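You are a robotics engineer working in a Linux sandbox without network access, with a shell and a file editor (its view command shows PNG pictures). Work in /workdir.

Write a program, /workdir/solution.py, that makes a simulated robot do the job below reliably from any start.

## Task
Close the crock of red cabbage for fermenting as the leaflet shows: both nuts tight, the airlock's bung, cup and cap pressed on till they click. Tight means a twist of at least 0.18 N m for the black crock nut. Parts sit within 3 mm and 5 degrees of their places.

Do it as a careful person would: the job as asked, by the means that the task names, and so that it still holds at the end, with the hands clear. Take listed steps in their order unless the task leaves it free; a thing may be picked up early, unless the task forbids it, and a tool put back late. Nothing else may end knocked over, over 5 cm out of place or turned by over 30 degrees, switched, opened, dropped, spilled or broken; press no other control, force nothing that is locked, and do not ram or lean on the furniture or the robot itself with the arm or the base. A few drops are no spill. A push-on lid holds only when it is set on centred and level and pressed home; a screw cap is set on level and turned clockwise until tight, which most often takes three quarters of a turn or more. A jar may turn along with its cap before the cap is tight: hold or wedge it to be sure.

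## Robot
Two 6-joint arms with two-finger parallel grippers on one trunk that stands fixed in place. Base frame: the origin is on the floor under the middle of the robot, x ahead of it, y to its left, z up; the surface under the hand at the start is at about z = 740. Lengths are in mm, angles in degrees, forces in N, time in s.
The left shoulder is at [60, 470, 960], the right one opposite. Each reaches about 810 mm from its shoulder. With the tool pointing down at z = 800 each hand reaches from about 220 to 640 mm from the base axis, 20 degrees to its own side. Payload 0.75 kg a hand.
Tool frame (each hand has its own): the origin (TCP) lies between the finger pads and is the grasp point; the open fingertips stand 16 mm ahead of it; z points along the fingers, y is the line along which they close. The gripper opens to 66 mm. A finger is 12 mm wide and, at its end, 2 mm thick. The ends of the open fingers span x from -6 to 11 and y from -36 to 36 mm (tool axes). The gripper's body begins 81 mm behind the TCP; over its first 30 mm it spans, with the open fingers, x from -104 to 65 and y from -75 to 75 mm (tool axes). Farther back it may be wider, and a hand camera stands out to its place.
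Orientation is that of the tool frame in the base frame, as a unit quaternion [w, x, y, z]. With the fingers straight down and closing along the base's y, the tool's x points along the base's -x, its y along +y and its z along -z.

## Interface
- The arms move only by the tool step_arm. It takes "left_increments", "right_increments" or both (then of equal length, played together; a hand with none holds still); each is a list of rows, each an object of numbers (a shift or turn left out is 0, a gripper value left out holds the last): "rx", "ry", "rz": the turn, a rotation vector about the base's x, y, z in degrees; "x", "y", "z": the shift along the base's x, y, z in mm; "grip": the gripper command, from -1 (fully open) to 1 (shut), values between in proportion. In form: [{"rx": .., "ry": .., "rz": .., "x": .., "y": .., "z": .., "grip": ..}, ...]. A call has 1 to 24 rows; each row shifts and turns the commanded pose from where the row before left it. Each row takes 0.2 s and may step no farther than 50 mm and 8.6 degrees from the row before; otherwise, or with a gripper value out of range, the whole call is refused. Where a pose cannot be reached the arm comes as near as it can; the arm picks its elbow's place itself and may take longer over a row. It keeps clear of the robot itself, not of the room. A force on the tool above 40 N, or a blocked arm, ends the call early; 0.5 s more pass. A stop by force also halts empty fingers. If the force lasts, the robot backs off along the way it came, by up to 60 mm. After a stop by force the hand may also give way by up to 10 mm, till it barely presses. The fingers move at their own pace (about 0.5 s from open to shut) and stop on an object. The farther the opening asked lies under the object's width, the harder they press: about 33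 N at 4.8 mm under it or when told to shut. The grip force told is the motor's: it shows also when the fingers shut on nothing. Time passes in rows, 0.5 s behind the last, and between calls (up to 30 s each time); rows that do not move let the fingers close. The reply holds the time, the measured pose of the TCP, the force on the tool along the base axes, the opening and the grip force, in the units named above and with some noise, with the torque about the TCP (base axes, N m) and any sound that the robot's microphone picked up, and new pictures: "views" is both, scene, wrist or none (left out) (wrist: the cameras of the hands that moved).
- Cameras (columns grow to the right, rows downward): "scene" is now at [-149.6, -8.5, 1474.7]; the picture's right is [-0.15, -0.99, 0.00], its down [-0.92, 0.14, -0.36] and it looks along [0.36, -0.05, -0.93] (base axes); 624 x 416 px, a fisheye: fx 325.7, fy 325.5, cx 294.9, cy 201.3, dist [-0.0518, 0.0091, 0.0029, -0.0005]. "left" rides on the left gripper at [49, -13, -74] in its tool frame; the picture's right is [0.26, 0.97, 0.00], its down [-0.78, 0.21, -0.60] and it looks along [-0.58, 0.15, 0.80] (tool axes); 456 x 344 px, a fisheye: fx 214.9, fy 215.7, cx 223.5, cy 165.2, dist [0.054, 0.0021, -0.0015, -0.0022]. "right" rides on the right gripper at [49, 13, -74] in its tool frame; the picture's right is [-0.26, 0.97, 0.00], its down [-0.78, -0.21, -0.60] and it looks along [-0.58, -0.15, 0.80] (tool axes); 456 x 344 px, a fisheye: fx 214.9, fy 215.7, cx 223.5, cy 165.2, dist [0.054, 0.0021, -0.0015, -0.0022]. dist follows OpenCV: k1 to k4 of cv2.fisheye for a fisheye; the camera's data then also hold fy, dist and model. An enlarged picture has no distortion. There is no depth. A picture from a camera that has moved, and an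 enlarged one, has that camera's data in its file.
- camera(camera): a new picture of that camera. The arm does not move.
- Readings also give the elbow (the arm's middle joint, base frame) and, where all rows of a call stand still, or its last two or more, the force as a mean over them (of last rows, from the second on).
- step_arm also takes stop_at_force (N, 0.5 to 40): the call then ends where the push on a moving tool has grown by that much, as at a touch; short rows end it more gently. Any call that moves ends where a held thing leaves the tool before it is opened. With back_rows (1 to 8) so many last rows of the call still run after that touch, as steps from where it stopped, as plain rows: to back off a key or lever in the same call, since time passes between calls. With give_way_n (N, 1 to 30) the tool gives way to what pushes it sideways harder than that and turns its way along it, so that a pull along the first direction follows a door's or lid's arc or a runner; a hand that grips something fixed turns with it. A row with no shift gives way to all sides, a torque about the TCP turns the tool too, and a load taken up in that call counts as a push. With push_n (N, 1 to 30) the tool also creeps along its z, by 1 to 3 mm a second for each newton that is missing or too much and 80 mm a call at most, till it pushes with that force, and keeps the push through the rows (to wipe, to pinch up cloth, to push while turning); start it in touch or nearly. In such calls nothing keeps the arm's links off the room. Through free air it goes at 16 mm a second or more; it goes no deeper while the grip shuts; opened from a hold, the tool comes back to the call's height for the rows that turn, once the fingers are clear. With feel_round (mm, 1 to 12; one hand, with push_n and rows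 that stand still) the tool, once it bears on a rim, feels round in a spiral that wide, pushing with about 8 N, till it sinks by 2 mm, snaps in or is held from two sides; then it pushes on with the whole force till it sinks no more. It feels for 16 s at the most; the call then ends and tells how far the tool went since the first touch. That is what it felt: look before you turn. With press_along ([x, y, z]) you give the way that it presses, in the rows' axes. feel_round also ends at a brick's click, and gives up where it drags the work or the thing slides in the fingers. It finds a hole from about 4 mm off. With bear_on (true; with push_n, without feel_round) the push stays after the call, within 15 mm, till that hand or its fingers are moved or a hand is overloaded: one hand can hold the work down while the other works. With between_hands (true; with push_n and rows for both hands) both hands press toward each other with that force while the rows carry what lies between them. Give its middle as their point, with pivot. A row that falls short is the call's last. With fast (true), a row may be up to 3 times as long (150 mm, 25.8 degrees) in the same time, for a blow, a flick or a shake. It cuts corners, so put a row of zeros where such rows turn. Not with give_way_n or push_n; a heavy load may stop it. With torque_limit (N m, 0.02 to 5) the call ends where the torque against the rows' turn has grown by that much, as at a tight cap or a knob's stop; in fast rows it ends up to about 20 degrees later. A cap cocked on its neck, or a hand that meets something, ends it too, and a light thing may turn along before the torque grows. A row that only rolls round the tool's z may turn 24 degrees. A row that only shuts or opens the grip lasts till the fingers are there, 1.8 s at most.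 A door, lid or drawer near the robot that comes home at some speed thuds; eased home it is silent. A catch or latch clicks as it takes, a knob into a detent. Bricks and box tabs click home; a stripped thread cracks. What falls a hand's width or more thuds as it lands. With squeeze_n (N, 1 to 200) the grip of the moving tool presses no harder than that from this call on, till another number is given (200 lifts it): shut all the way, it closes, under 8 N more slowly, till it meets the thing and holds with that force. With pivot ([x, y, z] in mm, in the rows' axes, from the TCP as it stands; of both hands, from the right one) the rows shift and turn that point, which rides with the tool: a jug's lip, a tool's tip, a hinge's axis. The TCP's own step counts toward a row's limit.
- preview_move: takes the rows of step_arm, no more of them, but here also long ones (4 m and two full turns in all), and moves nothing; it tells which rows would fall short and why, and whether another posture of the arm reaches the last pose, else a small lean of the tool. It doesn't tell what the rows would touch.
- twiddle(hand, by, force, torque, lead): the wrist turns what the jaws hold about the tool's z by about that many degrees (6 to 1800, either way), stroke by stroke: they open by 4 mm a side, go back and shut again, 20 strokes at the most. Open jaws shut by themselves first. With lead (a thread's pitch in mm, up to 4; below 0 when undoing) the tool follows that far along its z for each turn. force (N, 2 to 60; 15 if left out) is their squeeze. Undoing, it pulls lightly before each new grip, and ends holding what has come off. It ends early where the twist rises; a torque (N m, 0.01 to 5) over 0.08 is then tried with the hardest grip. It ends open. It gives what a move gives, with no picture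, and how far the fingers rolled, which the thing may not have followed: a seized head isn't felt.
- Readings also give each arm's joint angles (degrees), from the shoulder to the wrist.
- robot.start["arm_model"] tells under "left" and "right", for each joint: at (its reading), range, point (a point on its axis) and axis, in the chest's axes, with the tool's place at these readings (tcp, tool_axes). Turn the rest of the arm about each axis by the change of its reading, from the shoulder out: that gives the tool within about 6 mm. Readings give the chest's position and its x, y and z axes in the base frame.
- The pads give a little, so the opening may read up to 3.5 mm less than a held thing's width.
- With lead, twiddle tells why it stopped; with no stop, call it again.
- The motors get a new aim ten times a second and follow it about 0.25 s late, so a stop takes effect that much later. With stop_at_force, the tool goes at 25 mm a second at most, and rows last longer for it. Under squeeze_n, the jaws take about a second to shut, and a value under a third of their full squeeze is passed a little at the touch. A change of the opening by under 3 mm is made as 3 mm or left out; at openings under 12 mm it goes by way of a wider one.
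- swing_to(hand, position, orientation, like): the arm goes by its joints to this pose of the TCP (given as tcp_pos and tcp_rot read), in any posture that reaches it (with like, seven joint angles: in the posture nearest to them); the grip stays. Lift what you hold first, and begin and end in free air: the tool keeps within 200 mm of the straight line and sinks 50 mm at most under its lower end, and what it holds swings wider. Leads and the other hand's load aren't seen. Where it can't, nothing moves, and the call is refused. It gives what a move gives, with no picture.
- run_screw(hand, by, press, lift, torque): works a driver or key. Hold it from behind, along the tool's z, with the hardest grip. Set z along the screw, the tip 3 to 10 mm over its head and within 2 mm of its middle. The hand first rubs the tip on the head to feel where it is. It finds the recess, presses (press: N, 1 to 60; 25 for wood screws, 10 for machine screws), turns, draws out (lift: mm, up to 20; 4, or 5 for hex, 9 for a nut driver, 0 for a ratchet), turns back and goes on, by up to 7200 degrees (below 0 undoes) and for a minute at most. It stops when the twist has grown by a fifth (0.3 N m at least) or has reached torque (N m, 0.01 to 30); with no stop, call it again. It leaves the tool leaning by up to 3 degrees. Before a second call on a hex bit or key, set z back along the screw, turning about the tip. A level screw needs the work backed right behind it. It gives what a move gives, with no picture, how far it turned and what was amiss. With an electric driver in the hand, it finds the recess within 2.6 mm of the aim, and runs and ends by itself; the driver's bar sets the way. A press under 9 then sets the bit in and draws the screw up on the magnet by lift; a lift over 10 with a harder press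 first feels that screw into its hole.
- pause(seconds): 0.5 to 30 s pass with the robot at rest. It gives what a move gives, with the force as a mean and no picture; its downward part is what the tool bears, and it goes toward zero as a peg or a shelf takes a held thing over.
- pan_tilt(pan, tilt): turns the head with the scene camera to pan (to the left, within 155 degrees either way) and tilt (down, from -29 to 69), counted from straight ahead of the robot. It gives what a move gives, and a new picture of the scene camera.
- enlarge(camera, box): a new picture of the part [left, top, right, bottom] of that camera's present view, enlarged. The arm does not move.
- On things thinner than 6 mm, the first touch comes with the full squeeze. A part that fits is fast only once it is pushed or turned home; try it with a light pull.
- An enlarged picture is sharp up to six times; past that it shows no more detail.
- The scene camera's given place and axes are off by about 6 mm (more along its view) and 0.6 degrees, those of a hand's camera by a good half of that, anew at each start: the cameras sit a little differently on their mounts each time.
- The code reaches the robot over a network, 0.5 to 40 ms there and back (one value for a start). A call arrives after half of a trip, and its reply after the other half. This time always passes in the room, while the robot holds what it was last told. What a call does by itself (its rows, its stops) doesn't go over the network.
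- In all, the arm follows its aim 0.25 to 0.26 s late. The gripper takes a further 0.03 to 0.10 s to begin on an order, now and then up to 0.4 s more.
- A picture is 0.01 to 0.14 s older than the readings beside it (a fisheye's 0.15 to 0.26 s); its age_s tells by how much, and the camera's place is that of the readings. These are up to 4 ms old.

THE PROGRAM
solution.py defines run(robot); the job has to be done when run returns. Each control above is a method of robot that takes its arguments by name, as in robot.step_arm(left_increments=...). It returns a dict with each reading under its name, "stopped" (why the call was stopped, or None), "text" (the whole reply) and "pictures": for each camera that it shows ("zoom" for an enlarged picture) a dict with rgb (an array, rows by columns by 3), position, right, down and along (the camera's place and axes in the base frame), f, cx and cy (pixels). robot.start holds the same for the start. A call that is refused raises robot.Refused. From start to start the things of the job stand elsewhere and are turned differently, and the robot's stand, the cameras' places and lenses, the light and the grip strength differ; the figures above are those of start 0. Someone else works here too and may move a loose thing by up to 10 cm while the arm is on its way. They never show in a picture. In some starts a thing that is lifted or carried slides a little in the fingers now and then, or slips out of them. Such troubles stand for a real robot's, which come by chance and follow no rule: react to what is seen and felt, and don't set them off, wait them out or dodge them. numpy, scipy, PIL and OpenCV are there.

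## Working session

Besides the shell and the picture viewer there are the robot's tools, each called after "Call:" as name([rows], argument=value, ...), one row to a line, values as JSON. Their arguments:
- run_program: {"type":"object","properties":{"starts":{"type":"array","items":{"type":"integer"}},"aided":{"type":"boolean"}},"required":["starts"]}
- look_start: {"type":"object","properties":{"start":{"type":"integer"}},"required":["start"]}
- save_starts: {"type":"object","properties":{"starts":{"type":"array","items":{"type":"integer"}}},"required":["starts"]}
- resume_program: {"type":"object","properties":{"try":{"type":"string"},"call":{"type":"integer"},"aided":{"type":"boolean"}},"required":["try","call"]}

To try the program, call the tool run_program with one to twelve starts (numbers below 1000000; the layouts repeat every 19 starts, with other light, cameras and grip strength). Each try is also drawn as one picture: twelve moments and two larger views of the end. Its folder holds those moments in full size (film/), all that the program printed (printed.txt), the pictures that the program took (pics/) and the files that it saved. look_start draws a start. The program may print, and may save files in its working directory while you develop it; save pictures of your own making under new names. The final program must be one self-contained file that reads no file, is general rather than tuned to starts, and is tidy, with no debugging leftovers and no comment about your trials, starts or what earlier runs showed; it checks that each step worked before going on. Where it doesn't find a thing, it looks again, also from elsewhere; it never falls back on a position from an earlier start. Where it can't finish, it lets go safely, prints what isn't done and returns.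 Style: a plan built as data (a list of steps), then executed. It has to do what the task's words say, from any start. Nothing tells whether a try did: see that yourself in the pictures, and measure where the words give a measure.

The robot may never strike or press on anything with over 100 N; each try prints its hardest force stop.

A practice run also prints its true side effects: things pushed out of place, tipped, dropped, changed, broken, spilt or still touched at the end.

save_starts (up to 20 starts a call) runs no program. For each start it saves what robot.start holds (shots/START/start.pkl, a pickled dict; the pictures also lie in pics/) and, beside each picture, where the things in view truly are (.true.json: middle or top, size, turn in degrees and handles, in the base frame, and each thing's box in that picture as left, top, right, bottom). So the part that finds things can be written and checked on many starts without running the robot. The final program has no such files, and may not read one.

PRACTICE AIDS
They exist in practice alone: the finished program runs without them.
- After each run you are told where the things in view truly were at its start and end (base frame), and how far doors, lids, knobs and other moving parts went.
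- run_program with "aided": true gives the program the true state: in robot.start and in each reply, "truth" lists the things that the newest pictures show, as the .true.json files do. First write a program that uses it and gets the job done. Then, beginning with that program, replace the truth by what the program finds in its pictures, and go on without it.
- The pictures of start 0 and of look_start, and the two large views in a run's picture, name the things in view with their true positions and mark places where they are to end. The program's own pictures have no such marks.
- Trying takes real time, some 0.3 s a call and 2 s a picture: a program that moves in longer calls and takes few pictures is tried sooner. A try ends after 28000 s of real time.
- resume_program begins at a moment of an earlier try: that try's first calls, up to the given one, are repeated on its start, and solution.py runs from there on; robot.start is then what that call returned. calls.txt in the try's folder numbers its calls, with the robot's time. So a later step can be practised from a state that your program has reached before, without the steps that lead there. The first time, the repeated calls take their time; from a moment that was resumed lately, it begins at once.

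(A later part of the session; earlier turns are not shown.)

```bash
cd /workdir && wc -l parts/*.py && cat parts/a_geom.py parts/b_shapes.py
```

```text
  152 parts/a_geom.py
  210 parts/b_shapes.py
  182 parts/c_vision.py
  177 parts/d_belief.py
  214 parts/e_sight.py
  266 parts/f_arm.py
  127 parts/g_choose.py
  111 parts/g_wind.py
  312 parts/h_work.py
   15 parts/z_run.py
 1766 total
"""Closes the crock of red cabbage as its leaflet shows.

Known shapes are fitted to the edges in the pictures. One Kalman filter holds where the things are and how far
the arms and cameras truly lie from their readings. Lengths are in mm, angles in degrees, forces in N.
"""
import re
from collections import namedtuple
from functools import partial
from itertools import product

import cv2
import numpy as np
from numpy.linalg import inv, norm
from scipy.interpolate import interp1d
from scipy.spatial import ConvexHull, cKDTree
from scipy.spatial.transform import Rotation

TABLE = 740.0
SIDES = {'left': 1, 'right': -1}


class Trouble(Exception):
    """A step went wrong in a way that another try may mend."""


# ---------------------------------------------------------------- Poses (4 x 4 matrices)

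def unit(v):
    return v / np.maximum(norm(v, axis=-1, keepdims=True), 1e-12)


def pose(R=np.eye(3), p=(0, 0, 0)):
    T = np.eye(4)
    T[:3, :3], T[:3, 3] = R, p
    return T


def shift(x=0., y=0., z=0.):
    return pose(p=(x, y, z))


def turn(axis, angle):
    c, s = np.cos(np.radians(angle)), np.sin(np.radians(angle))
    i, j = {'x': (1, 2), 'y': (2, 0), 'z': (0, 1)}[axis]
    T = np.eye(4)
    T[i, i], T[i, j], T[j, i], T[j, j] = c, -s, s, c
    return T


def carry(T, X):
    return np.asarray(X, float) @ T[:3, :3].T + T[:3, 3]


def nudge(d):
    """The motion with shift d[:3] and rotation vector d[3:]."""
    return pose(cv2.Rodrigues(np.radians(d[3:6]))[0], d[:3])


def difference(A, B):
    """Shift and rotation vector from A to B, in the base's axes."""
    return np.r_[B[:3, 3] - A[:3, 3], Rotation.from_matrix(B[:3, :3] @ A[:3, :3].T).as_rotvec(degrees=True)]


def displaced(A, d):
    return pose(nudge(d)[:3, :3] @ A[:3, :3], A[:3, 3] + d[:3])


def between(A, B, share):
    return displaced(A, difference(A, B) * share)


def passed_on(T):
    """Maps a nudge of a frame to the nudge of another frame that rides on it at T."""
    back = T[:3, :3].T
    return np.block([[back, back @ np.radians(np.cross(np.eye(3), T[:3, 3]).T)], [np.zeros((3, 3)), back]])


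def angle(a, b):
    return np.degrees(np.arccos(np.clip(unit(np.asarray(a, float)) @ unit(np.asarray(b, float)), -1, 1)))


def heading(v):
    return np.degrees(np.arctan2(v[1], v[0]))


def pointing(azimuth, lean):
    """The tool pointing down, then leant so that its fingers point toward the azimuth."""
    return turn('z', azimuth) @ turn('y', 180 - lean)


# ---------------------------------------------------------------- The arm's six joints

LINKS = (('z', (0, 0, 0), 0), ('y', (0, 0, 0), 0), ('y', (59.55, 0, 300), -90),
         ('x', (300, 0, 0), 0), ('y', (0, 0, 0), 0), ('x', (0, 0, 0), 0))
FLANGE = shift(x=200) @ turn('y', 90)
MASSES = ((1, 0.79, (42, 0, 210)), (2, 0.32, (105, 0, 0)), (3, 0.41, (-50, 0, 0)), (4, 0.12, (47, 0, 0)),
          (5, 0.68, (108, 0, 22)))


def shoulder(side):
    return np.array([60., 470 * SIDES[side], 960])


def links(side, q):
    frames = [shift(*shoulder(side))]
    for (axis, offset, zero), value in zip(LINKS, q):
        frames.append(frames[-1] @ shift(*offset) @ turn(axis, value + zero))
    return frames[1:]


def forward(side, q):
    return links(side, q)[-1] @ FLANGE


def rates(frames, point):
    """How a point of the hand shifts and turns for a degree of each joint (6 x 6, base axes)."""
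    axes = np.array([T[:3, 'xyz'.index(link[0])] for T, link in zip(frames, LINKS)])
    return np.c_[np.radians(np.cross(axes, point - np.array([T[:3, 3] for T in frames]))), axes].T


def weight_torques(frames, load):
    torques = np.zeros(6)
    for last, mass, centre in MASSES + ((5, load, (205, 0, 0)),):
        torques[:last + 1] -= 0.562 * mass * rates(frames, carry(frames[last], centre))[2, :last + 1]
    return torques


def joints(side, T):
    """The joint angles for one tool pose or many, elbow up; an elbow of 11.2 is stretched out."""
    R, upper, crook = T[..., :3, :3], np.hypot(59.55, 300), np.arctan2(59.55, 300)
    w = T[..., :3, 3] - 200 * R[..., 2] - shoulder(side)
    waist, far = np.arctan2(w[..., 1], w[..., 0]), np.clip(norm(w, axis=-1), 10, upper + 300 - 1e-6)
    rise = np.arcsin(w[..., 2] / norm(w, axis=-1)) + np.arccos((upper ** 2 + far ** 2 - 300 ** 2) / (2 * upper * far))
    lift = np.pi / 2 - crook - rise
    elbow = np.pi + crook - np.arccos((upper ** 2 + 300 ** 2 - far ** 2) / (600 * upper))
    forearm = Rotation.from_euler('ZY', np.stack([waist, lift + elbow - np.pi / 2], -1)).as_matrix()
    M = forearm.swapaxes(-1, -2) @ R @ FLANGE[:3, :3].T
    return np.degrees(np.stack([waist, lift, elbow, np.arctan2(M[..., 1, 0], -M[..., 2, 0]),
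                                np.arccos(np.clip(M[..., 0, 0], -1, 1)), np.arctan2(M[..., 0, 1], M[..., 0, 2])], -1))


LOWEST = np.array([-100, -70, 27, -125, 14, -160])
HIGHEST = np.array([100, 66, 160, 125, 118, 160])
EASY = np.array([20, 15, 25, 50, 20, 50])


def strain(q):
    """0 for an easy posture, growing toward the joints' limits, infinite past them."""
    room = np.minimum(q - LOWEST, HIGHEST - q) / EASY
    return np.where(room.min(-1) < 0, np.inf, (np.maximum(1 - room, 0) ** 2).sum(-1))


# ---------------------------------------------------------------- Shapes

# Materials: their colours and speckle, and how they stand out from the table in their features.
ANY, WHITE, BLACK, RED, BLUE, WOOD, BRINE, STONE = range(8)
COLOURS = np.array([[85, 105, 65, 0], [225, 212, 185, 0], [32, 30, 28, 0], [190, 50, 22, 0], [45, 95, 150, 0],
                    [195, 145, 75, 0], [80, 52, 32, 0], [110, 100, 85, 1]])
ON_GREEN = np.array([[0, 0, 0, 0], [1.2, 0, 2, 0], [-1.3, 0, 0, 0], [0, 2.5, 0, 0], [0, -1.8, 2.2, 0],
                     [0.25, 4, -1.5, 0], [0, 4, 0, 0], [0, 3, 3, 0.3]])


def circle(count, phase=0.):
    a = np.linspace(0, 2 * np.pi, count, endpoint=False) + phase
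    return np.c_[np.cos(a), np.sin(a), 0 * a]


def along(a, b, step):
    return np.linspace(a, b, int(np.ceil(norm(b - a) / step)) + 1)


class Lathe:
    """A turned body. The profile (r, z) runs outward, up and inward again; creases are corners seen face on."""

    def __init__(self, profile, look=ANY, creases=(), at=(0, 0), solid=True, drawn=True):
        self.v, self.at = np.array(profile, float), np.array([*at, 0.])
        self.look, self.creases, self.solid, self.drawn = look, creases, solid, drawn
        self.d = np.diff(self.v, axis=0)
        self.n = unit(self.d)[:, ::-1] * [1, -1]

    def points(self, step):
        rings = np.concatenate([along(a, b, step)[1:] for a, b in zip(self.v, self.v[1:]) if norm(b - a) > 1.2])
        return np.concatenate([circle(int(6.3 * r / step) + 4, z) * r + [0, 0, z] for r, z in rings]) + self.at

    def edges(self, eye, step):
        """Yields the points, tangents, normals and looks of the edges that face the eye."""
        eye = eye - self.at
        for i in range(1, len(self.v) - 1):
            (r, z), n0, n1 = self.v[i], self.n[i - 1], self.n[i]
            out = circle(int(np.clip(6.3 * r / step, 20, 200)), i)
            X, T = out * r + [0, 0, z], out[:, [1, 0, 2]] * [-1, 1, 0]
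            N0, N1 = out * n0[0] + [0, 0, n0[1]], out * n1[0] + [0, 0, n1[1]]
            seen0, seen1 = (N0 * (eye - X)).sum(1) > 0, (N1 * (eye - X)).sum(1) > 0
            if n0[0] * n1[1] - n0[1] * n1[0] > 0:
                k = seen0 != seen1
                yield X[k] + self.at, T[k], (N0 + N1)[k], self.look
            if i in self.creases:
                k = seen0 & seen1
                yield X[k] + self.at, T[k], (N0 + N1)[k], ANY
        for (r, z), d, n in zip(self.v, self.d, self.n):
            if n[0] < 0.7 or d[1] < 2.5:
                continue
            grazing = (r - n[1] * (eye[2] - z) / n[0]) / max(np.hypot(*eye[:2]), 1e-6)
            if abs(grazing) < 0.98:
                count = max(1, int(d[1] / step))
                t = (np.arange(count)[:, None] + 0.5) / count
                for a in np.arctan2(eye[1], eye[0]) + np.arccos(grazing) * np.array([1, -1]):
                    out = np.array([np.cos(a), np.sin(a), 0])
                    T = out * d[0] + [0, 0, d[1]]
                    yield (out * r + [0, 0, z] + t * T + self.at, unit(T) + 0 * t,
                           out * n[0] + [0, 0, n[1]] + 0 * t, self.look)

    def hides(self, X, eye):
        hit = np.zeros(len(X), bool)
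        if not self.solid:
            return hit
        D, far, X = unit(eye - X), norm(eye - X, axis=1)[:, None], X - self.at
        dd, xd, xx = [(a[:, :2] * b[:, :2]).sum(1)[:, None] for a, b in ((D, D), (X, D), (X, X))]
        rise = np.where(self.d[:, 1] == 0, 1e-4, self.d[:, 1])
        r0, r1 = self.v[:-1, 0] + self.d[:, 0] / rise * (X[:, 2:] - self.v[:-1, 1]), self.d[:, 0] / rise * D[:, 2:]
        a, b, c = dd - r1 * r1 + 1e-12, xd - r0 * r1, xx - r0 * r0
        square = b * b - a * c
        for sign in (1, -1):
            t = (-b + sign * np.sqrt(np.maximum(square, 0))) / a
            share = (X[:, 2:] + t * D[:, 2:] - self.v[:-1, 1]) / rise
            hit |= ((square > 0) & (t > 0.5) & (t < far) & (share > 0) & (share < 1)).any(1)
        return hit


class Block:
    """A convex body, given by its corners. Its edges count only beyond a radius."""
    solid = True

    def __init__(self, corners, look=BLACK, beyond=np.inf):
        self.v, self.look, self.beyond, self.drawn = np.array(corners, float), look, beyond, beyond < np.inf
        hull = ConvexHull(self.v)
        self.planes = np.unique(hull.equations.round(6), axis=0)
        self.faces, self.sides = hull.simplices, []
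        for f, near in enumerate(hull.neighbors):
            for g in near[near > f]:
                n0, n1 = hull.equations[f, :3], hull.equations[g, :3]
                if n0 @ n1 < 0.99999:
                    i, j = set(hull.simplices[f]) & set(hull.simplices[g])
                    self.sides.append((self.v[i], self.v[j], n0, n1))

    def points(self, step):
        X = np.concatenate([along(p, q, step / 2) for a, b, c in self.v[self.faces]
                            for p, q in np.linspace([a, a], [b, c], int(2 * np.ptp(self.v, axis=0).max() / step) + 2)])
        return np.r_[self.v, X[np.unique((X / step).round(), axis=0, return_index=True)[1]]]

    def distance(self, X):
        return (X @ self.planes[:, :3].T + self.planes[:, 3]).max(-1)

    def edges(self, eye, step):
        for a, b, n0, n1 in self.sides:
            count = int(norm(b - a) / step)
            if count and (n0 @ (eye - a) > 0) != (n1 @ (eye - a) > 0):
                X = a + (np.arange(count)[:, None] + 0.5) / count * (b - a)
                X = X[norm(X[:, :2], axis=1) >= self.beyond]
                yield X, unit(b - a) + 0 * X, n0 + n1 + 0 * X, self.look

    def hides(self, X, eye):
        gap, rate = X @ self.planes[:, :3].T + self.planes[:, 3], unit(eye - X) @ self.planes[:, :3].T
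        t = -gap / np.where(np.abs(rate) < 1e-9, 1e-9, rate)
        enter, leave = np.where(rate < 0, t, 0).max(1), np.where(rate >= 0, t, 1e9).min(1)
        return (leave > enter + 0.05) & (leave > 0.5) & (enter < norm(eye - X, axis=1))


class Placed:
    """A body at the pose T."""

    def __init__(self, body, T):
        self.body, self.T, self.back, self.look, self.drawn = body, T, inv(T), body.look, body.drawn

    def edges(self, eye, step):
        for X, tangents, normals, look in self.body.edges(carry(self.back, eye), step):
            yield carry(self.T, X), tangents @ self.back[:3, :3], normals @ self.back[:3, :3], look

    def hides(self, X, eye):
        return self.body.hides(carry(self.back, X), carry(self.back, eye))


def box(x, y, z, look=BLACK, beyond=np.inf):
    return Block(list(product(x, y, z)), look, beyond)


def ring(inner, outer, height, chamfer):
    return [(inner, 0), (outer - chamfer, 0), (outer, chamfer), (outer, height - chamfer),
            (outer - chamfer, height), (inner, height), (inner, 0), (inner + 0.1, 0)]


def fingers(width):
    """Both fingers at this opening, in the tool's frame: tip, shank and foot of each."""
    def section(z, sign):
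        t = (16 - z) / 61
        return list(product((-1.85 - 21.8 * t, 8.1 + 11.9 * t),
                            sign * (width / 2 + np.array([6 * t, 1.7 + 27.3 * t])), [z]))
    return [body for sign in (1, -1) for body in (
        Block(section(16, sign) + section(-16, sign), beyond=0), Block(section(-15, sign) + section(-47, sign)),
        box((-24, 30), sign * (width / 2 + np.array([5, 30])), (-84, -46)))]


HAND_BODY = [box((-26, 32), (-76, 76), (-114, -81)), box((-105, -55), (-23, 23), (-140, -90)),
             box((-60, 25), (-25, 25), (-145, -110)), box((30, 63), (-25, 25), (-92, -62)),
             box((-24, 24), (-30, 30), (-230, -140))]
FOREARM = box((0, 300), (-32, 32), (-28, 28))
ROBOT_DECK = box((-300, 180), (-640, 640), (TABLE, 836))

# mark: a telling patch: its colour against the table's, its inner and outer radius, and its height.
# period: the turn that changes nothing (0: any). rests, props: its tilts when lying free, and when held up by something.
# A grip has a width, a depth between the fingertips, heights to choose from, and a distance from the axis. The jaws
# may shut by `give` more than the width. Heights past the second are good only for a move on the table.
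Grip = namedtuple('Grip', 'width depth heights offset give soft', defaults=(0, 6, False))
Kind = namedtuple('Kind', 'shape mark grip mass period rests props', defaults=(None, 0.01, 0, (0,), ()))
STUD = 95.2
KINDS = {
    'leaflet': Kind(
        [Block([(x, y + t, z) for x, (y, z), t in product((-210, 210), ((-97, 76), (51, 333.5)), (0, 1))], WHITE, 0),
         box((-186, 186), (-106, 60), (0, 68), WOOD)],
        ((0.75, 0.17, 0.17), 0, 170, 200), period=360),
    'crock': Kind(
        [Lathe([(0, 0), (70, 0), (73, 3), (73, 92.5)], BRINE, drawn=False),
         Lathe([(61.05, 90), (61.05, 50), (0, 50)], BRINE, drawn=False),
         Lathe([(72, 92.5), (77.9, 92.5), (78.1, 92.8), (78.1, 100.5), (77.9, 100.7), (64.7, 100.7), (64.7, 106.2),
                (64.2, 106.7), (61.1, 106.7), (61.05, 106.6), (61.05, 90), (61.05, 89)], WHITE, (10,)),
         *[box((s * 68, s * 106), (-8.5, 8.5), (76.8, 87.5), ANY, 79) for s in (1, -1)],
         *[Lathe([(3, 87.5), (3, 131.2), (1.8, 132.7), (0, 132.7)], ANY, at=(s * STUD, 0)) for s in (1, -1)]],
        ((0.54, 0.21, 0.05), 61, 78, 102), period=180),
    'lid': Kind(
        [Lathe([(12.2, 0), (76.55, 0), (78, 1.45), (78, 9.55), (76.55, 11), (22.9, 11)], WOOD),
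         Lathe([(22.9, 11), (22.9, 27.25), (22.15, 28), (12.2, 28), (12.2, 0)], WOOD, (3,)),
         *[box((s * 70, s * 110), (-13.9, 13.9), (0, 10), WOOD, 79) for s in (1, -1)],
         *[Lathe([(6, 10.05), (3.9, 10.05), (3.9, 0)], ANY, (1,), (s * STUD, 0), False) for s in (1, -1)]],
        ((0.2, 0.37, -0.2), 0, 78, 10), Grip(46, 7, (21,)), 0.15, 180),
    'press': Kind(
        [Lathe(ring(0, 58, 5.07, 0.5)[:6], WHITE), Lathe([(8.9, 5.07), (8.9, 40), (6.9, 42), (0, 42)], WHITE)],
        ((0.58, 0.17, 0.16), 0, 58, 5), Grip(18, 8, (28, 34)), 0.06),
    'gasket': Kind([Lathe(ring(67, 76.9, 8.6, 0.5), RED)], ((-0.25, 0.9, -0.54), 66, 78, 6), Grip(10, 3, (7,), 72), 0.04),
    'weight': Kind([Lathe(ring(10.7, 27, 24, 1.8)[:7], STONE)], ((0.08, 0.18, 0.17), 0, 30, 16), Grip(54, 8, (14,)), 0.12,
                   rests=(0, 90)),
    'cap': Kind([Lathe([(0, 0), (23, 0), (23, 19), (21, 21), (0, 21)], RED)], ((-0.43, 1.47, 0), 0, 25, 14),
                Grip(46, 7, (13,)), rests=(0, 90)),
    'bung': Kind(
        [Lathe([(5.3, 0), (10.05, 0), (10.4, 0.35), (10.4, 13.1), (16.6, 13.1), (17, 13.5), (17, 23.6), (16.6, 24),
                (5.3, 24), (5.3, 0)], BLUE, (8,))],
        ((-0.09, -0.42, 0.64), 0, 18, 18), Grip(34, 4, (21.5,), give=12, soft=True), rests=(0, 64, 180)),
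    'nut': Kind(
        [Lathe([(3.4, 0), (7.8, 0), (7.8, 5.9), (13.7, 5.9), (14.7, 6.9), (14.7, 17), (13.7, 18), (3.4, 18),
                (3.4, 0)], BLACK, (7,))],
        ((-0.8, 0.21, 0.19), 0, 16, 13), Grip(29.5, 6, (12, 13, 8)), rests=(0, 90, 180)),
    'float': Kind([Lathe([(0, 0), (11, 0), (11, 35.5), (8.5, 38), (0, 38)], WHITE, (3,))], ((0.52, 0.16, 0.16), 0, 15, 20),
                  Grip(22, 4, (34,)), rests=(0, 90)),
    'cup': Kind(
        [Lathe([(0, 0), (3.4, 0), (4.9, 1.3), (4.9, 16), (19, 16), (19, 49), (22, 49), (22, 52), (19, 52), (19, 59.1),
                (18.2, 60), (16.8, 60), (16.8, 20), (0, 20)], WHITE), Lathe([(5, 20), (5, 62), (0, 62)], drawn=False)],
        ((0.5, 0.11, 0.2), 0, 25, 28), Grip(41, 7, (38, 28, 51), give=9), rests=(85, 180), props=(0, 98)),
    'holder': Kind([box((-24, 24), (-24, 24), (0, 21), WOOD, 0),
                    Lathe([(8, 21.05), (5.8, 21.05), (5.8, 5)], ANY, (1,), solid=False)],
                   ((0.2, 0.37, -0.2), 0, 28, 14), period=90),
}
```

```bash
cd /workdir && cat parts/c_vision.py
```

```text
# ---------------------------------------------------------------- Fitting shapes to pictures

def features(pixels):
    """Log brightness, red - green, blue - green, and speckle."""
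    red, green, blue, speckle = np.moveaxis(pixels, -1, 0)
    total = red + green + blue + 30
    return np.stack([np.log(total), (red - green) / total, (blue - green) / total, speckle], -1)


def speckle_of(rgb):
    corners = cv2.cornerMinEigenVal(np.log(cv2.GaussianBlur(rgb, (0, 0), 1).sum(-1) + 30), 7)
    speckle = np.clip((np.sqrt(np.abs(corners)) - 0.012) / 0.028, 0, 1)
    return cv2.GaussianBlur(cv2.erode(cv2.dilate(speckle, np.ones((5, 5))), np.ones((9, 9))), (0, 0), 1)


def contrasts():
    """The weights for a change of features that tell each material from each other one behind it."""
    gap = features(COLOURS)[:, None] - features(COLOURS)
    weights = gap / np.square([0.7, 0.06, 0.06, 0.4])
    weights /= (weights * gap).sum(-1, keepdims=True) + 1e-9
    weights[:, ANY], weights[ANY] = ON_GREEN, 0
    return weights


CONTRAST = contrasts()


def strength(change, contrast):
    """How much a change of features, from outside to inside, looks like the edge. With no contrast, any does."""
    signed = np.maximum((change * contrast[:, None]).sum(-1), 0)
    return np.where(contrast.any(1)[:, None], signed, norm(change * [0.9, 2.5, 2.5, 0], axis=-1))


def camera_pose(data):
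    axes = np.array([data['right'], data['down'], data['along']]).T
    return pose(Rotation.from_matrix(axes).as_matrix(), data['position'])


def fisheye_pixel(lens, X):
    off = np.arctan2(norm(X[:, :2], axis=1), X[:, 2])[:, None]
    bent = off * (1 + lens['dist'][0] * off ** 2 + lens['dist'][1] * off ** 4)
    return unit(X[:, :2]) * bent * lens['f'] + [lens['cx'], lens['cy']]


def sample(image, uv):
    uv = np.clip(uv, -9, 9999).astype(np.float32)
    return cv2.remap(image, uv[..., 0], uv[..., 1], cv2.INTER_LINEAR, borderMode=cv2.BORDER_REPLICATE)


class Picture:
    """An enlarged picture; T is the camera's pose as the robot tells it."""

    def __init__(self, data):
        self.rgb, self.T = np.asarray(data['rgb'], np.float32), camera_pose(data)
        self.f, self.c = data['f'], np.array([data['cx'], data['cy']]) - 0.5
        self.pixels = np.dstack([self.rgb, speckle_of(self.rgb)])
        self.size, self.slopes = np.array(self.rgb.shape[1::-1]), {}

    def slope(self, blur):
        if blur not in self.slopes:
            F = cv2.GaussianBlur(features(cv2.GaussianBlur(self.pixels, (0, 0), 0.8)), (0, 0), blur)
            self.slopes[blur] = [2.5 * blur * np.gradient(F, axis=k) for k in (1, 0)]
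        return self.slopes[blur]

    def pixel(self, X):
        return X[..., :2] / np.maximum(X[..., 2:], 1e-3) * self.f + self.c

    def shows(self, uv):
        return ((uv > 3) & (uv < self.size - 4)).all(-1)


class Outline:
    """The edge points of a shape that a picture should show; `where` is the shape's pose in the camera."""

    def __init__(self, pic, shape, where, others):
        eye = inv(where)[:3, 3]
        step = np.clip(7 * norm(eye) / pic.f, 0.8, 12)
        found = [e for body in shape if body.drawn for e in body.edges(eye, step)]
        X, T, N = [np.concatenate([e[i] for e in found] + [np.zeros((0, 3))]) for i in range(3)]
        look = np.concatenate([np.full(len(e[0]), e[3]) for e in found] + [np.zeros(0, int)])
        out = unit(np.cross(T, eye - X))
        out *= np.sign((out * N).sum(1, keepdims=True) + 1e-9)
        P = carry(where, X)
        keep = (P[:, 2] > 15) & pic.shows(pic.pixel(P))
        for body in shape:
            keep[keep] = ~body.hides((X + 0.12 * out)[keep], eye)
        for other, at in others:
            back = inv(at)
            for body in other:
                keep[keep] = ~body.hides(carry(back @ where, (X + 0.3 * out)[keep]), back[:3, 3])
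        beyond = (X + 0.7 * out + 300 * unit(X + 0.7 * out - eye))[keep]
        behind = np.full(len(beyond), ANY)
        for other, at in [*others, (shape, where)]:
            back = inv(at)
            for body in other:
                behind[body.hides(carry(back @ where, beyond), back[:3, 3])] = body.look
        self.pic, self.X, self.uv, self.look = pic, X[keep], pic.pixel(P[keep]), look[keep]
        self.contrast = CONTRAST[self.look, behind]
        self.worth = np.where(self.contrast.any(1), 1, np.where(self.look == ANY, 0.25, 0.1))
        self.t = unit(pic.pixel(carry(where, (X + 0.05 * T)[keep])) - self.uv)
        self.n = self.t[:, ::-1] * [1, -1]
        self.n *= np.sign(((pic.pixel(carry(where, (X + 0.05 * out)[keep])) - self.uv) * self.n).sum(1, keepdims=True))

    def moved(self, where):
        """How far each point moves across its edge (pixels) when the shape stands at `where`."""
        return ((self.pic.pixel(carry(where, self.X)) - self.uv) * self.n).sum(1)

    def rates(self, where):
        return np.array([self.moved(where @ nudge(d)) - self.moved(where) for d in np.eye(6) * 0.01]).T / 0.01

    def score(self, where, nudges, blur):
        """For each of many nudges, how well the edge points would lie on edges."""
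        k = np.linspace(0, len(self.X) - 1, min(110, len(self.X))).astype(int)
        R = where[:3, :3] @ Rotation.from_rotvec(nudges[:, 3:], degrees=True).as_matrix()
        uv = self.pic.pixel(self.X[k] @ R.swapaxes(1, 2) + carry(where, nudges[:, :3])[:, None]).swapaxes(0, 1)
        gx, gy = [sample(g, uv) for g in self.pic.slope(blur)]
        power = strength(-gx * self.n[k, :1, None] - gy * self.n[k, 1:, None], self.contrast[k])
        return np.average(np.where(self.pic.shows(uv), power / (power + 0.3), 0.15), 0, self.worth[k])

    def search(self, reach):
        """Finds, across each edge point, up to three likely edges within `reach` pixels."""
        s = np.arange(-reach - 3, reach + 4)
        line = self.uv[:, None] + s[:, None] * self.n[:, None]
        pixels = sum(sample(self.pic.pixels, line + k * self.t[:, None]) for k in (-2, -0.7, 0.7, 2)) / 4
        F, rgb = features(pixels), pixels[..., :3]
        power = strength(F[:, :-4] + F[:, 1:-3] - F[:, 3:-1] - F[:, 4:], self.contrast) / 2
        sharp = norm(rgb[:, :-4] + 2 * rgb[:, 1:-3] - 2 * rgb[:, 3:-1] - rgb[:, 4:], axis=-1)
        sharp = np.where((self.look == STONE)[:, None], 400 * power, sharp)
        a, b, c = sharp[:, :-2], sharp[:, 1:-1], sharp[:, 2:]
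        power = np.where((b > a) & (b >= c) & (b > 12), power[:, 1:-1], 0)
        best = np.argsort(-power, 1)[:, :3]
        rows = np.arange(len(best))[:, None]
        self.offset = (s[3:-3] + (a - c) / np.minimum(2 * (a - 2 * b + c), -1e-6))[rows, best]
        self.trust = np.clip((power[rows, best] - 0.04) / 0.2, 0, 1)

    def match(self, where, slack):
        """The misses (pixels) to the likeliest edges, and their weights."""
        miss = self.offset - self.moved(where)[:, None]
        weight = self.trust / (1 + (miss / slack / np.where(self.look == STONE, 2, 1)[:, None]) ** 2) ** 2
        rows, best = np.arange(len(miss)), weight.argmax(1)
        return miss[rows, best], weight[rows, best]


Fit = namedtuple('Fit', 'quality nudge info outline')
NO_FIT = Fit(0., np.zeros(6), np.zeros((6, 6)), None)
FEWEST_POINTS = 14


def rough_fit(outline, where, S):
    """A random search, ever finer, for the nudge within the covariance S that puts the outline on edges."""
    A = outline.rates(where)
    spread = np.sqrt(((A @ S) * A).sum(1).max())
    size = np.ptp(outline.uv, axis=0).max()
    draw, root = np.random.default_rng(0), np.linalg.cholesky(S)
    seeds, scale, count = np.zeros((1, 6)), 1.3, int(np.clip(spread ** 2 * 8, 300, 3000))
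    while spread * scale > 2:
        blur = float(np.clip(np.round(min(spread * scale / 3, size / 12)), 1.5, 7))
        tried = np.r_[seeds, np.repeat(seeds, count, 0) + draw.normal(size=(len(seeds) * count, 6)) * scale]
        score = outline.score(where, tried @ root.T, blur) - 0.002 * (tried ** 2).sum(1)
        seeds, scale, count = tried[np.argsort(-score)[:8]], scale * 0.4, 45
    return root @ seeds[0]


def fit_shape(pic, shape, where, S, others=()):
    """Fits a shape whose pose in the camera is `where`, with covariance S. The quality runs from 0 to 1."""
    outline = Outline(pic, shape, where, others)
    if len(outline.X) < FEWEST_POINTS:
        return NO_FIT
    y, prior = rough_fit(outline, where, S), inv(S)
    for reach, slacks in ((9, (5, 3.5, 2.5)), (5, (2.5, 1.8, 1.5, 1.5))):
        outline = Outline(pic, shape, where @ nudge(y), others)
        if len(outline.X) < FEWEST_POINTS:
            return NO_FIT
        outline.search(reach)
        A = outline.rates(where @ nudge(y))
        for slack in slacks:
            miss, weight = outline.match(where @ nudge(y), slack)
            info = A.T @ (A * weight[:, None])
            y = y + np.linalg.solve(info + prior, A.T @ (weight * miss) - prior @ y)
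    return Fit(weight @ outline.worth / (outline.worth.sum() + 3), y, info, outline)
```

```bash
cd /workdir && cat parts/d_belief.py parts/e_sight.py
```

```text
# ---------------------------------------------------------------- What is believed, and how surely

class Belief:
    """The joint covariance of all frames' errors. Each frame takes up its own corrections."""

    def __init__(self):
        self.P, self.frames = np.zeros((0, 0)), []

    def enter(self, frame, sigma):
        frame.belief, frame.index = self, len(self.P) + np.arange(len(sigma))
        self.P = np.pad(self.P, (0, len(sigma)))
        self.P[frame.index, frame.index] = np.square(sigma)
        self.frames.append(frame)

    def fade(self, index, kept, added):
        self.P[index] *= kept
        self.P[:, index] *= kept
        self.P[np.ix_(index, index)] += added

    def correct(self, H, S, y, info):
        """Takes in that H x, of covariance S, is best put at y, given news of the weight `info`."""
        cross = self.P @ H.T
        step = cross @ np.linalg.solve(S, y)
        self.P -= cross @ info @ np.linalg.solve(np.eye(6) + S @ info, cross.T)
        self.P = (self.P + self.P.T) / 2
        for frame in self.frames:
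            frame.absorb(step[frame.index])


class Frame:
    """A pose on a parent frame, or in the room."""

    def __init__(self, belief, local, sigma, parent=None):
        self.local, self.parent = local, parent
        belief.enter(self, sigma)

    @property
    def T(self):
        return self.local if self.parent is None else self.parent.T @ self.local

    def absorb(self, step):
        self.local = self.local @ nudge(step)

    def jacobian(self):
        J = np.zeros((6, len(self.belief.P)))
        J[:, self.index] = np.eye(6)
        return J if self.parent is None else J + passed_on(self.local) @ self.parent.jacobian()

    def seen_from(self, other):
        """This frame's pose in the other, and how that hangs on the errors."""
        if other is None:
            return self.T, self.jacobian()
        local = inv(other.T) @ self.T
        return local, self.jacobian() - passed_on(local) @ other.jacobian()

    def attach(self, parent):
        self.local, J = self.seen_from(parent)
        self.parent, P = parent, self.belief.P
        P[self.index] = J @ P
        P[:, self.index] = P @ J.T

    def spin(self, yaw):
        """Turns the frame about its own z axis, along with its errors."""
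        self.local, P = self.local @ turn('z', yaw), self.belief.P
        P[self.index] = passed_on(turn('z', yaw)) @ P[self.index]
        P[:, self.index] = P[:, self.index] @ passed_on(turn('z', yaw)).T

    def doubt(self, sigma):
        """The covariance, in this frame's axes, of shifts and turns with these spreads about the base's axes."""
        R = np.kron(np.eye(2), self.T[:3, :3])
        return R.T @ np.diag(np.square(sigma)) @ R

    def loosen(self, sigma):
        self.belief.fade(self.index, 1, self.doubt(sigma))

    def put(self, local, sigma, parent=None):
        self.local, self.parent = local, parent
        self.belief.fade(self.index, 0, self.doubt(sigma))


class HandFrame:
    """Where a hand truly is, given its readings."""
    SPREAD = np.r_[1, 1, 1, 3, 3, 4,                # the joints' offsets
                   0, 0.2, 0.3, 1, 1, 0,            # their sag, for each N m
                   [0.004] * 6,                     # the scale of their readings
                   1.5, 1.5, 1.5, 0.2, 0.2, 0.2,    # the place of the shoulder
                   0.8, 0.8, 0.8, 0.2, 0.2, 0.2]    # a rest that changes along the way
    MIDDLE = np.array([0, 30, 70, 0, 60, 0])

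    def __init__(self, belief, side, read):
        self.side, self.read, self.load, self.errors = side, read, 0., np.zeros(30)
        belief.enter(self, self.SPREAD)
        self.absorb(0)

    def chain(self, read):
        q = joints(self.side, read)
        terms = np.array([np.ones(6), weight_torques(links(self.side, q), self.load), q - self.MIDDLE])
        at = shift(*shoulder(self.side))
        base = at @ nudge(self.errors[18:24]) @ inv(at)
        return [base @ T for T in links(self.side, q + (terms * self.errors[:18].reshape(3, 6)).sum(0))], terms

    def true(self, read):
        return self.chain(read)[0][-1] @ FLANGE @ nudge(self.errors[24:])

    def reading_for(self, T):
        read = T @ inv(self.T) @ self.read
        for _ in range(3):
            read = read @ inv(self.true(read)) @ T
        return read

    def absorb(self, step):
        self.errors = self.errors + step
        self.T = self.true(self.read)

    def take_reading(self, read):
        d = difference(self.read, read)
        kept = np.exp(-(norm(d[:3]) + 3 * norm(d[3:])) / 200)
        self.belief.fade(self.index[24:], kept, np.diag((1 - kept ** 2) * self.SPREAD[24:] ** 2))
        self.read = read
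        self.absorb(np.r_[np.zeros(24), (kept - 1) * self.errors[24:]])

    def jacobian(self):
        frames, terms = self.chain(self.read)
        by_joint = np.kron(np.eye(2), self.T[:3, :3].T) @ rates(frames, self.T[:3, 3])
        J = np.zeros((6, len(self.belief.P)))
        J[:, self.index] = np.hstack([by_joint * t for t in terms]
                                     + [passed_on(shift(*-shoulder(self.side)) @ self.T), np.eye(6)])
        return J


class Thing(Frame):
    def __init__(self, belief, name, kind):
        super().__init__(belief, np.eye(4), np.zeros(6))
        self.name, self.kind, self.known = name, kind, False
        step = np.clip(max(np.abs(body.v).max() for body in kind.shape) / 16, 4, 20)
        self.cloud = np.concatenate([body.points(step) for body in kind.shape if body.solid])
        self.middle = np.array([0, 0, self.cloud[:, 2].max() / 2])
        self.radius = norm(self.cloud - self.middle, axis=1).max()
        self.lying = next((tilt for tilt in kind.rests if tilt % 180), 0)

    @property
    def root(self):
        """The lowest thing of the stack that it is part of."""
        return self.parent.root if isinstance(self.parent, Thing) else self

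    @property
    def stack(self):
        """The thing and all that lies on it, from the bottom up."""
        riders = [frame for frame in self.belief.frames if isinstance(frame, Thing) and frame.parent is self]
        return sorted([self] + [thing for rider in riders for thing in rider.stack], key=lambda thing: thing.T[2, 3])

    def shape(self, whole):
        """Its bodies, and for the whole stack those of the things on it."""
        return self.kind.shape + [Placed(body, inv(self.T) @ thing.T) for thing in self.stack
                                  if whole and thing is not self for body in thing.kind.shape]

    @property
    def mark(self):
        """The mark of the topmost thing of its stack that covers it."""
        top = [thing for thing in self.stack if thing.kind.mark[2] >= self.kind.mark[2]][-1]
        return (*top.kind.mark[:3], top.kind.mark[3] + top.T[2, 3] - self.T[2, 3])

    @property
    def centre(self):
        return carry(self.T, self.middle)

    @property
    def tilt(self):
        return angle(self.T[:3, 2], (0, 0, 1))

    def resting(self, xy, tilt=0, yaw=0):
        """Its pose on the table, with its middle over xy."""
        T = turn('z', yaw) @ turn('y', tilt) @ shift(*-self.middle)
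        low = min(carry(T, self.cloud)[:, 2].min(), carry(T, [0, 0, 0])[2])
        return shift(*xy[:2], TABLE - low) @ T


# ---------------------------------------------------------------- Looking

GOOD_FIT, SURE_FIT = 0.42, 0.5
ON_TABLE = (4, 4, 0.2, 0.1, 0.1, 3)
PROPPED = (3, 3, 2, 3, 3, 3)
IN_HAND = (1.5, 1.5, 1.5, 3, 3, 3)
COLOUR_SPREAD = np.array([0.35, 0.12, 0.11])


class Sight:
    """Keeps the belief up to date from the three cameras."""

    def __init__(self, robot):
        self.robot, self.belief, self.lenses = robot, Belief(), robot.start['pictures']
        self.hands, self.cameras, self.mounts, self.widths = {}, {}, {}, {}
        for side in SIDES:
            self.hands[side] = hand = HandFrame(self.belief, side, tool_pose(robot.start, side))
            self.mounts[side] = inv(hand.read) @ camera_pose(self.lenses[side])
            self.cameras[side] = Frame(self.belief, self.mounts[side], (2.5, 2.5, 4.5, 0.3, 0.3, 0.3), hand)
            self.widths[side] = robot.start[side + '_gripper_width']
        self.cameras['scene'] = Frame(self.belief, camera_pose(self.lenses['scene']), (4, 4, 8, 0.5, 0.5, 0.5))
        self.things = {name: Thing(self.belief, name, kind) for label, kind in KINDS.items()
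                       for name in (('left nut', 'right nut') if label == 'nut' else (label,))}
        self.table, self.sounds, self.enough = None, [], GOOD_FIT

    def ask(self, control, **arguments):
        """Calls the robot, and takes in the sounds and readings of its reply."""
        try:
            reply = getattr(self.robot, control)(**arguments)
        except self.robot.Refused as refusal:
            raise Trouble('%s is refused: %s' % (control, refusal))
        self.sounds += re.findall('[a-z]+', str(reply.get('heard', '')))
        for side, hand in self.hands.items():
            if side + '_tcp_pos' in reply:
                hand.take_reading(tool_pose(reply, side))
                self.widths[side] = reply[side + '_gripper_width']
        return reply

    def known(self, *but):
        return [thing for thing in self.things.values() if thing.known and thing not in but]

    def picture(self, camera, X, margin=6):
        """An enlarged picture round the points X, or None if they are out of view."""
        lens, X = self.lenses[camera], carry(inv(self.cameras[camera].T), X)
        size = np.array(np.shape(lens['rgb'])[1::-1])
        X = X[X[:, 2] > 0.5 * norm(X, axis=1)]
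        if not len(X):
            return None
        uv = fisheye_pixel(lens, X)
        half = np.maximum(np.ptp(uv, axis=0) / 2 + margin, max(size[0] / 11, 42 * lens['f'] / norm(X.mean(0))))
        middle = (uv.min(0) + uv.max(0)) / 2
        low, high = np.maximum(middle - half, 0), np.minimum(middle + half, size)
        if (high - low).min() < 30:
            return None
        pic = Picture(self.ask('enlarge', camera=camera, box=[int(v) for v in (*low, *high)])['pictures']['zoom'])
        if camera in SIDES:
            self.hands[camera].take_reading(pic.T @ inv(self.mounts[camera]))
        return pic

    def in_the_way(self, camera, thing, whole):
        """The shapes, with their poses in the camera, that lie before or behind the thing, farthest first."""
        back = inv(self.cameras[camera].T)
        bodies = [(other.kind.shape, back @ other.T, other.middle, other.radius)
                  for other in self.known(*thing.stack if whole else [thing])]
        for side, hand in self.hands.items():
            bodies.append((fingers(self.widths[side] - 0.5), back @ hand.T, (0, 0, -35), 90))
            if side != camera:
                bodies.append((HAND_BODY, back @ hand.T, (0, 0, -130), 130))
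                bodies.append(([FOREARM], back @ hand.chain(hand.read)[0][2], (150, 0, 0), 160))
        at = carry(back, thing.centre)

        def width(X, radius):
            return np.degrees(np.arcsin(radius / norm(X))) if norm(X) > radius else 180
        bodies.sort(key=lambda body: -norm(carry(body[1], body[2])))
        return [(shape, where) for shape, where, middle, radius in bodies for X in [carry(where, middle)]
                if angle(X, at) < width(X, radius) + width(at, thing.radius + 15)]

    def blur_of(self, where, size):
        """The covariance of what one picture gets wrong about a shape, however many edge points it has."""
        eye = inv(where)[:3, 3]
        S = np.diag([0.1 ** 2 + (norm(eye) / 3000) ** 2] * 3 + [0.1 ** 2 + (8 / size) ** 2] * 3)
        S[:3, :3] += np.outer(eye, eye) * (0.002 + 0.1 / size) ** 2
        return S

    def observe(self, pic, camera, thing, doubt=None, whole=False):
        """Fits the thing, or its whole stack, in the picture, and believes a good fit. Gives the fit's quality.

        The thing may have moved by `doubt` or by three times that, but only a clearly better fit proves it.
        """
        if pic is None:
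            return 0.
        where, H = thing.seen_from(self.cameras[camera])
        S = H @ self.belief.P @ H.T + self.blur_of(where, thing.radius)
        shape, others = thing.shape(whole), self.in_the_way(camera, thing, whole)
        fit, moved = fit_shape(pic, shape, where, S, others), np.zeros(6)
        for times, needless in ((1, 0.8), (3, 0.55)):
            if doubt and fit.outline and fit.quality < needless:
                wider = fit_shape(pic, shape, where, S + times ** 2 * thing.doubt(doubt), others)
                if wider.quality > max(1.2 * fit.quality + 0.04, SURE_FIT):
                    fit, moved = wider, np.multiply(doubt, times)
        self.last_fit, self.last_S = fit, S #DEV
        if fit.quality > GOOD_FIT:
            thing.loosen(moved)
            self.belief.correct(H, S + thing.doubt(moved), fit.nudge, fit.info)
        return fit.quality

    def look(self, camera, thing, doubt=None, whole=False):
        """Takes a picture of the thing and observes it there."""
        return self.observe(self.picture(camera, carry(thing.T, thing.cloud[::5])), camera, thing, doubt, whole)

    def insist(self, thing, quality):
        if quality < self.enough:
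            raise Trouble('the %s is not where it was' % thing.name)

    def expect(self, camera, thing):
        self.insist(thing, self.look(camera, thing, PROPPED if thing.kind.props else ON_TABLE))

    def see_fingers(self, side):
        """Learns from the fingertips how the hand's camera sits on its mount."""
        camera, width = self.cameras[side], self.widths[side]
        tips = carry(self.hands[side].T, list(product((-12, 18), (-width / 2 - 14, width / 2 + 14), (-8, 16))))
        pic, where = self.picture(side, tips), inv(camera.local)
        H = np.zeros((6, len(self.belief.P)))
        H[:, camera.index] = -passed_on(where)
        S = H @ self.belief.P @ H.T + np.diag([0.15] * 6) ** 2
        fit = fit_shape(pic, fingers(width), where, S)
        if fit.quality > GOOD_FIT:
            self.belief.correct(H, S, fit.nudge, fit.info)
        return fit.quality > GOOD_FIT

    def overview(self):
        """A picture of all that the arms reach, and its colours against the table's. It also finds the table."""
        pic = self.picture('scene', list(product((230, 800), (-560, 560), (TABLE,))))
        rgb = cv2.GaussianBlur(pic.rgb, (0, 0), 1)
        green = cv2.morphologyEx(np.uint8(rgb[..., 1] > 1.04 * rgb[..., ::2].max(-1) + 2), cv2.MORPH_OPEN,
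                                 np.ones((5, 5)))
        count, labels, stats, _ = cv2.connectedComponentsWithStats(green)
        if count < 2:
            raise Trouble('the table is not in view')
        top = labels == 1 + stats[1:, cv2.CC_STAT_AREA].argmax()
        if self.table is None:
            corners = self.on_plane(pic, cv2.convexHull(np.argwhere(top)[:, ::-1].astype(np.int32))[:, 0], TABLE)
            self.table = cv2.boxPoints(cv2.minAreaRect(corners[:, :2].astype(np.float32)))
        log = np.log(rgb + 12)
        log -= np.median(log[top], 0)
        return pic, np.stack([log.mean(-1), log[..., 0] - log[..., 1], log[..., 2] - log[..., 1]], -1)

    def on_plane(self, pic, uv, z):
        T = self.cameras['scene'].T
        rays = np.c_[(uv - pic.c) / pic.f, np.ones(len(uv))] @ T[:3, :3].T
        return T[:3, 3] + rays * (z - T[2, 3]) / rays[:, 2:]

    def inside_table(self, xy):
        """How far a point lies inside the table's edge."""
        return cv2.pointPolygonTest(self.table, (float(xy[0]), float(xy[1])), True)

    def spots(self, pic, colours, thing):
        """Up to three places where the overview shows a patch of the thing's colour and size."""
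        colour, inner, outer, height = thing.mark
        cell = max(2.5, outer / 16)
        grid = np.stack(np.meshgrid(np.arange(150, 950, cell), np.arange(-750, 750, cell), [TABLE + height]), -1)[:, :, 0]
        alike = np.exp(-0.5 * (((colours - colour) / COLOUR_SPREAD) ** 2).sum(-1)).astype(np.float32)
        camera = self.cameras['scene'].T
        plan = sample(alike, pic.pixel(carry(inv(camera), grid)))
        half = int((1.6 * outer + 4) / cell)
        r = np.hypot(*np.mgrid[-half:half + 1, -half:half + 1]) * cell
        patch = (r >= inner) & (r <= outer)
        round_it = ((r > 1.2 * outer + 2) & (r < 1.6 * outer + 4)) | (r < inner - 18)
        score = cv2.filter2D(plan, -1, patch / patch.sum() - 0.8 * round_it / round_it.sum())
        peaks = (score == cv2.dilate(score, np.ones((half, half)))) & (score > 0.1)
        twins = [other for other in self.known(*thing.stack) if other.name == 'leaflet'
                 or norm((np.array(other.kind.mark[0]) - colour) / COLOUR_SPREAD) < 2]
        found = []
        for value, X in sorted(zip(score[peaks], grid[peaks]), key=lambda peak: -peak[0]):
            behind = self.on_plane(pic, pic.pixel(carry(inv(camera), [X])), TABLE + max(1, height - 40))
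            taken = any(body.hides(carry(inv(other.T), behind), carry(inv(other.T), camera[:3, 3]))[0]
                        for other in twins for body in other.kind.shape if body.look != BRINE)
            if self.inside_table(X) > -20 and not taken and not any(norm(other.centre - X) < 16 for other in twins):
                found.append((value, X))
        return [(value, X) for value, X in found[:3] if value > 0.55 * found[0][0]]

    def find(self, thing, pic, colours):
        """Looks for the thing all over the table, in every way that it may lie."""
        kind, camera, tried = thing.kind, self.cameras['scene'], []
        thing.known = False
        spots = self.spots(pic, colours, thing)
        if thing.name == 'holder' and self.things['cup'].known:
            spots.append((0.1, np.r_[self.things['cup'].centre[:2], TABLE + 14]))
        for value, X in spots:
            zoom = self.picture('scene', np.r_[circle(8), [[0, 0, 0.7], [0, 0, -0.7]]] * (thing.radius + 12) + X)
            for tilt in kind.rests + kind.props if zoom else ():
                lying, propped = 0 < tilt < 180, tilt in kind.props
                for yaw in range(0, 360 if lying else kind.period or 1, 30 if kind.period != 360 else 90):
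                    T = shift(z=3 * propped) @ thing.resting(X, tilt, yaw)
                    sigma = np.r_[[4 + thing.radius / 10] * 2, [2.5 if propped else 0.2] * 3,
                                  14 if lying or kind.period else 0.1]
                    thing.put(T, sigma)
                    where, H = thing.seen_from(camera)
                    S = H @ self.belief.P @ H.T + self.blur_of(where, thing.radius)
                    fit = fit_shape(zoom, thing.shape(True), where, S, self.in_the_way('scene', thing, True))
                    tried.append((fit.quality + 0.3 * value - tilt / 2500 - 0.03 * lying * propped, T, sigma, H, S, fit))
        if tried:
            _, T, sigma, H, S, fit = max(tried, key=lambda entry: entry[0])
            if fit.quality > GOOD_FIT:
                thing.put(T, sigma)
                self.belief.correct(H, S, fit.nudge, fit.info)
                thing.known = True
        return thing.known


def tool_pose(reply, side):
    return pose(Rotation.from_quat(np.roll(reply[side + '_tcp_rot'], -1)).as_matrix(), reply[side + '_tcp_pos'])
```

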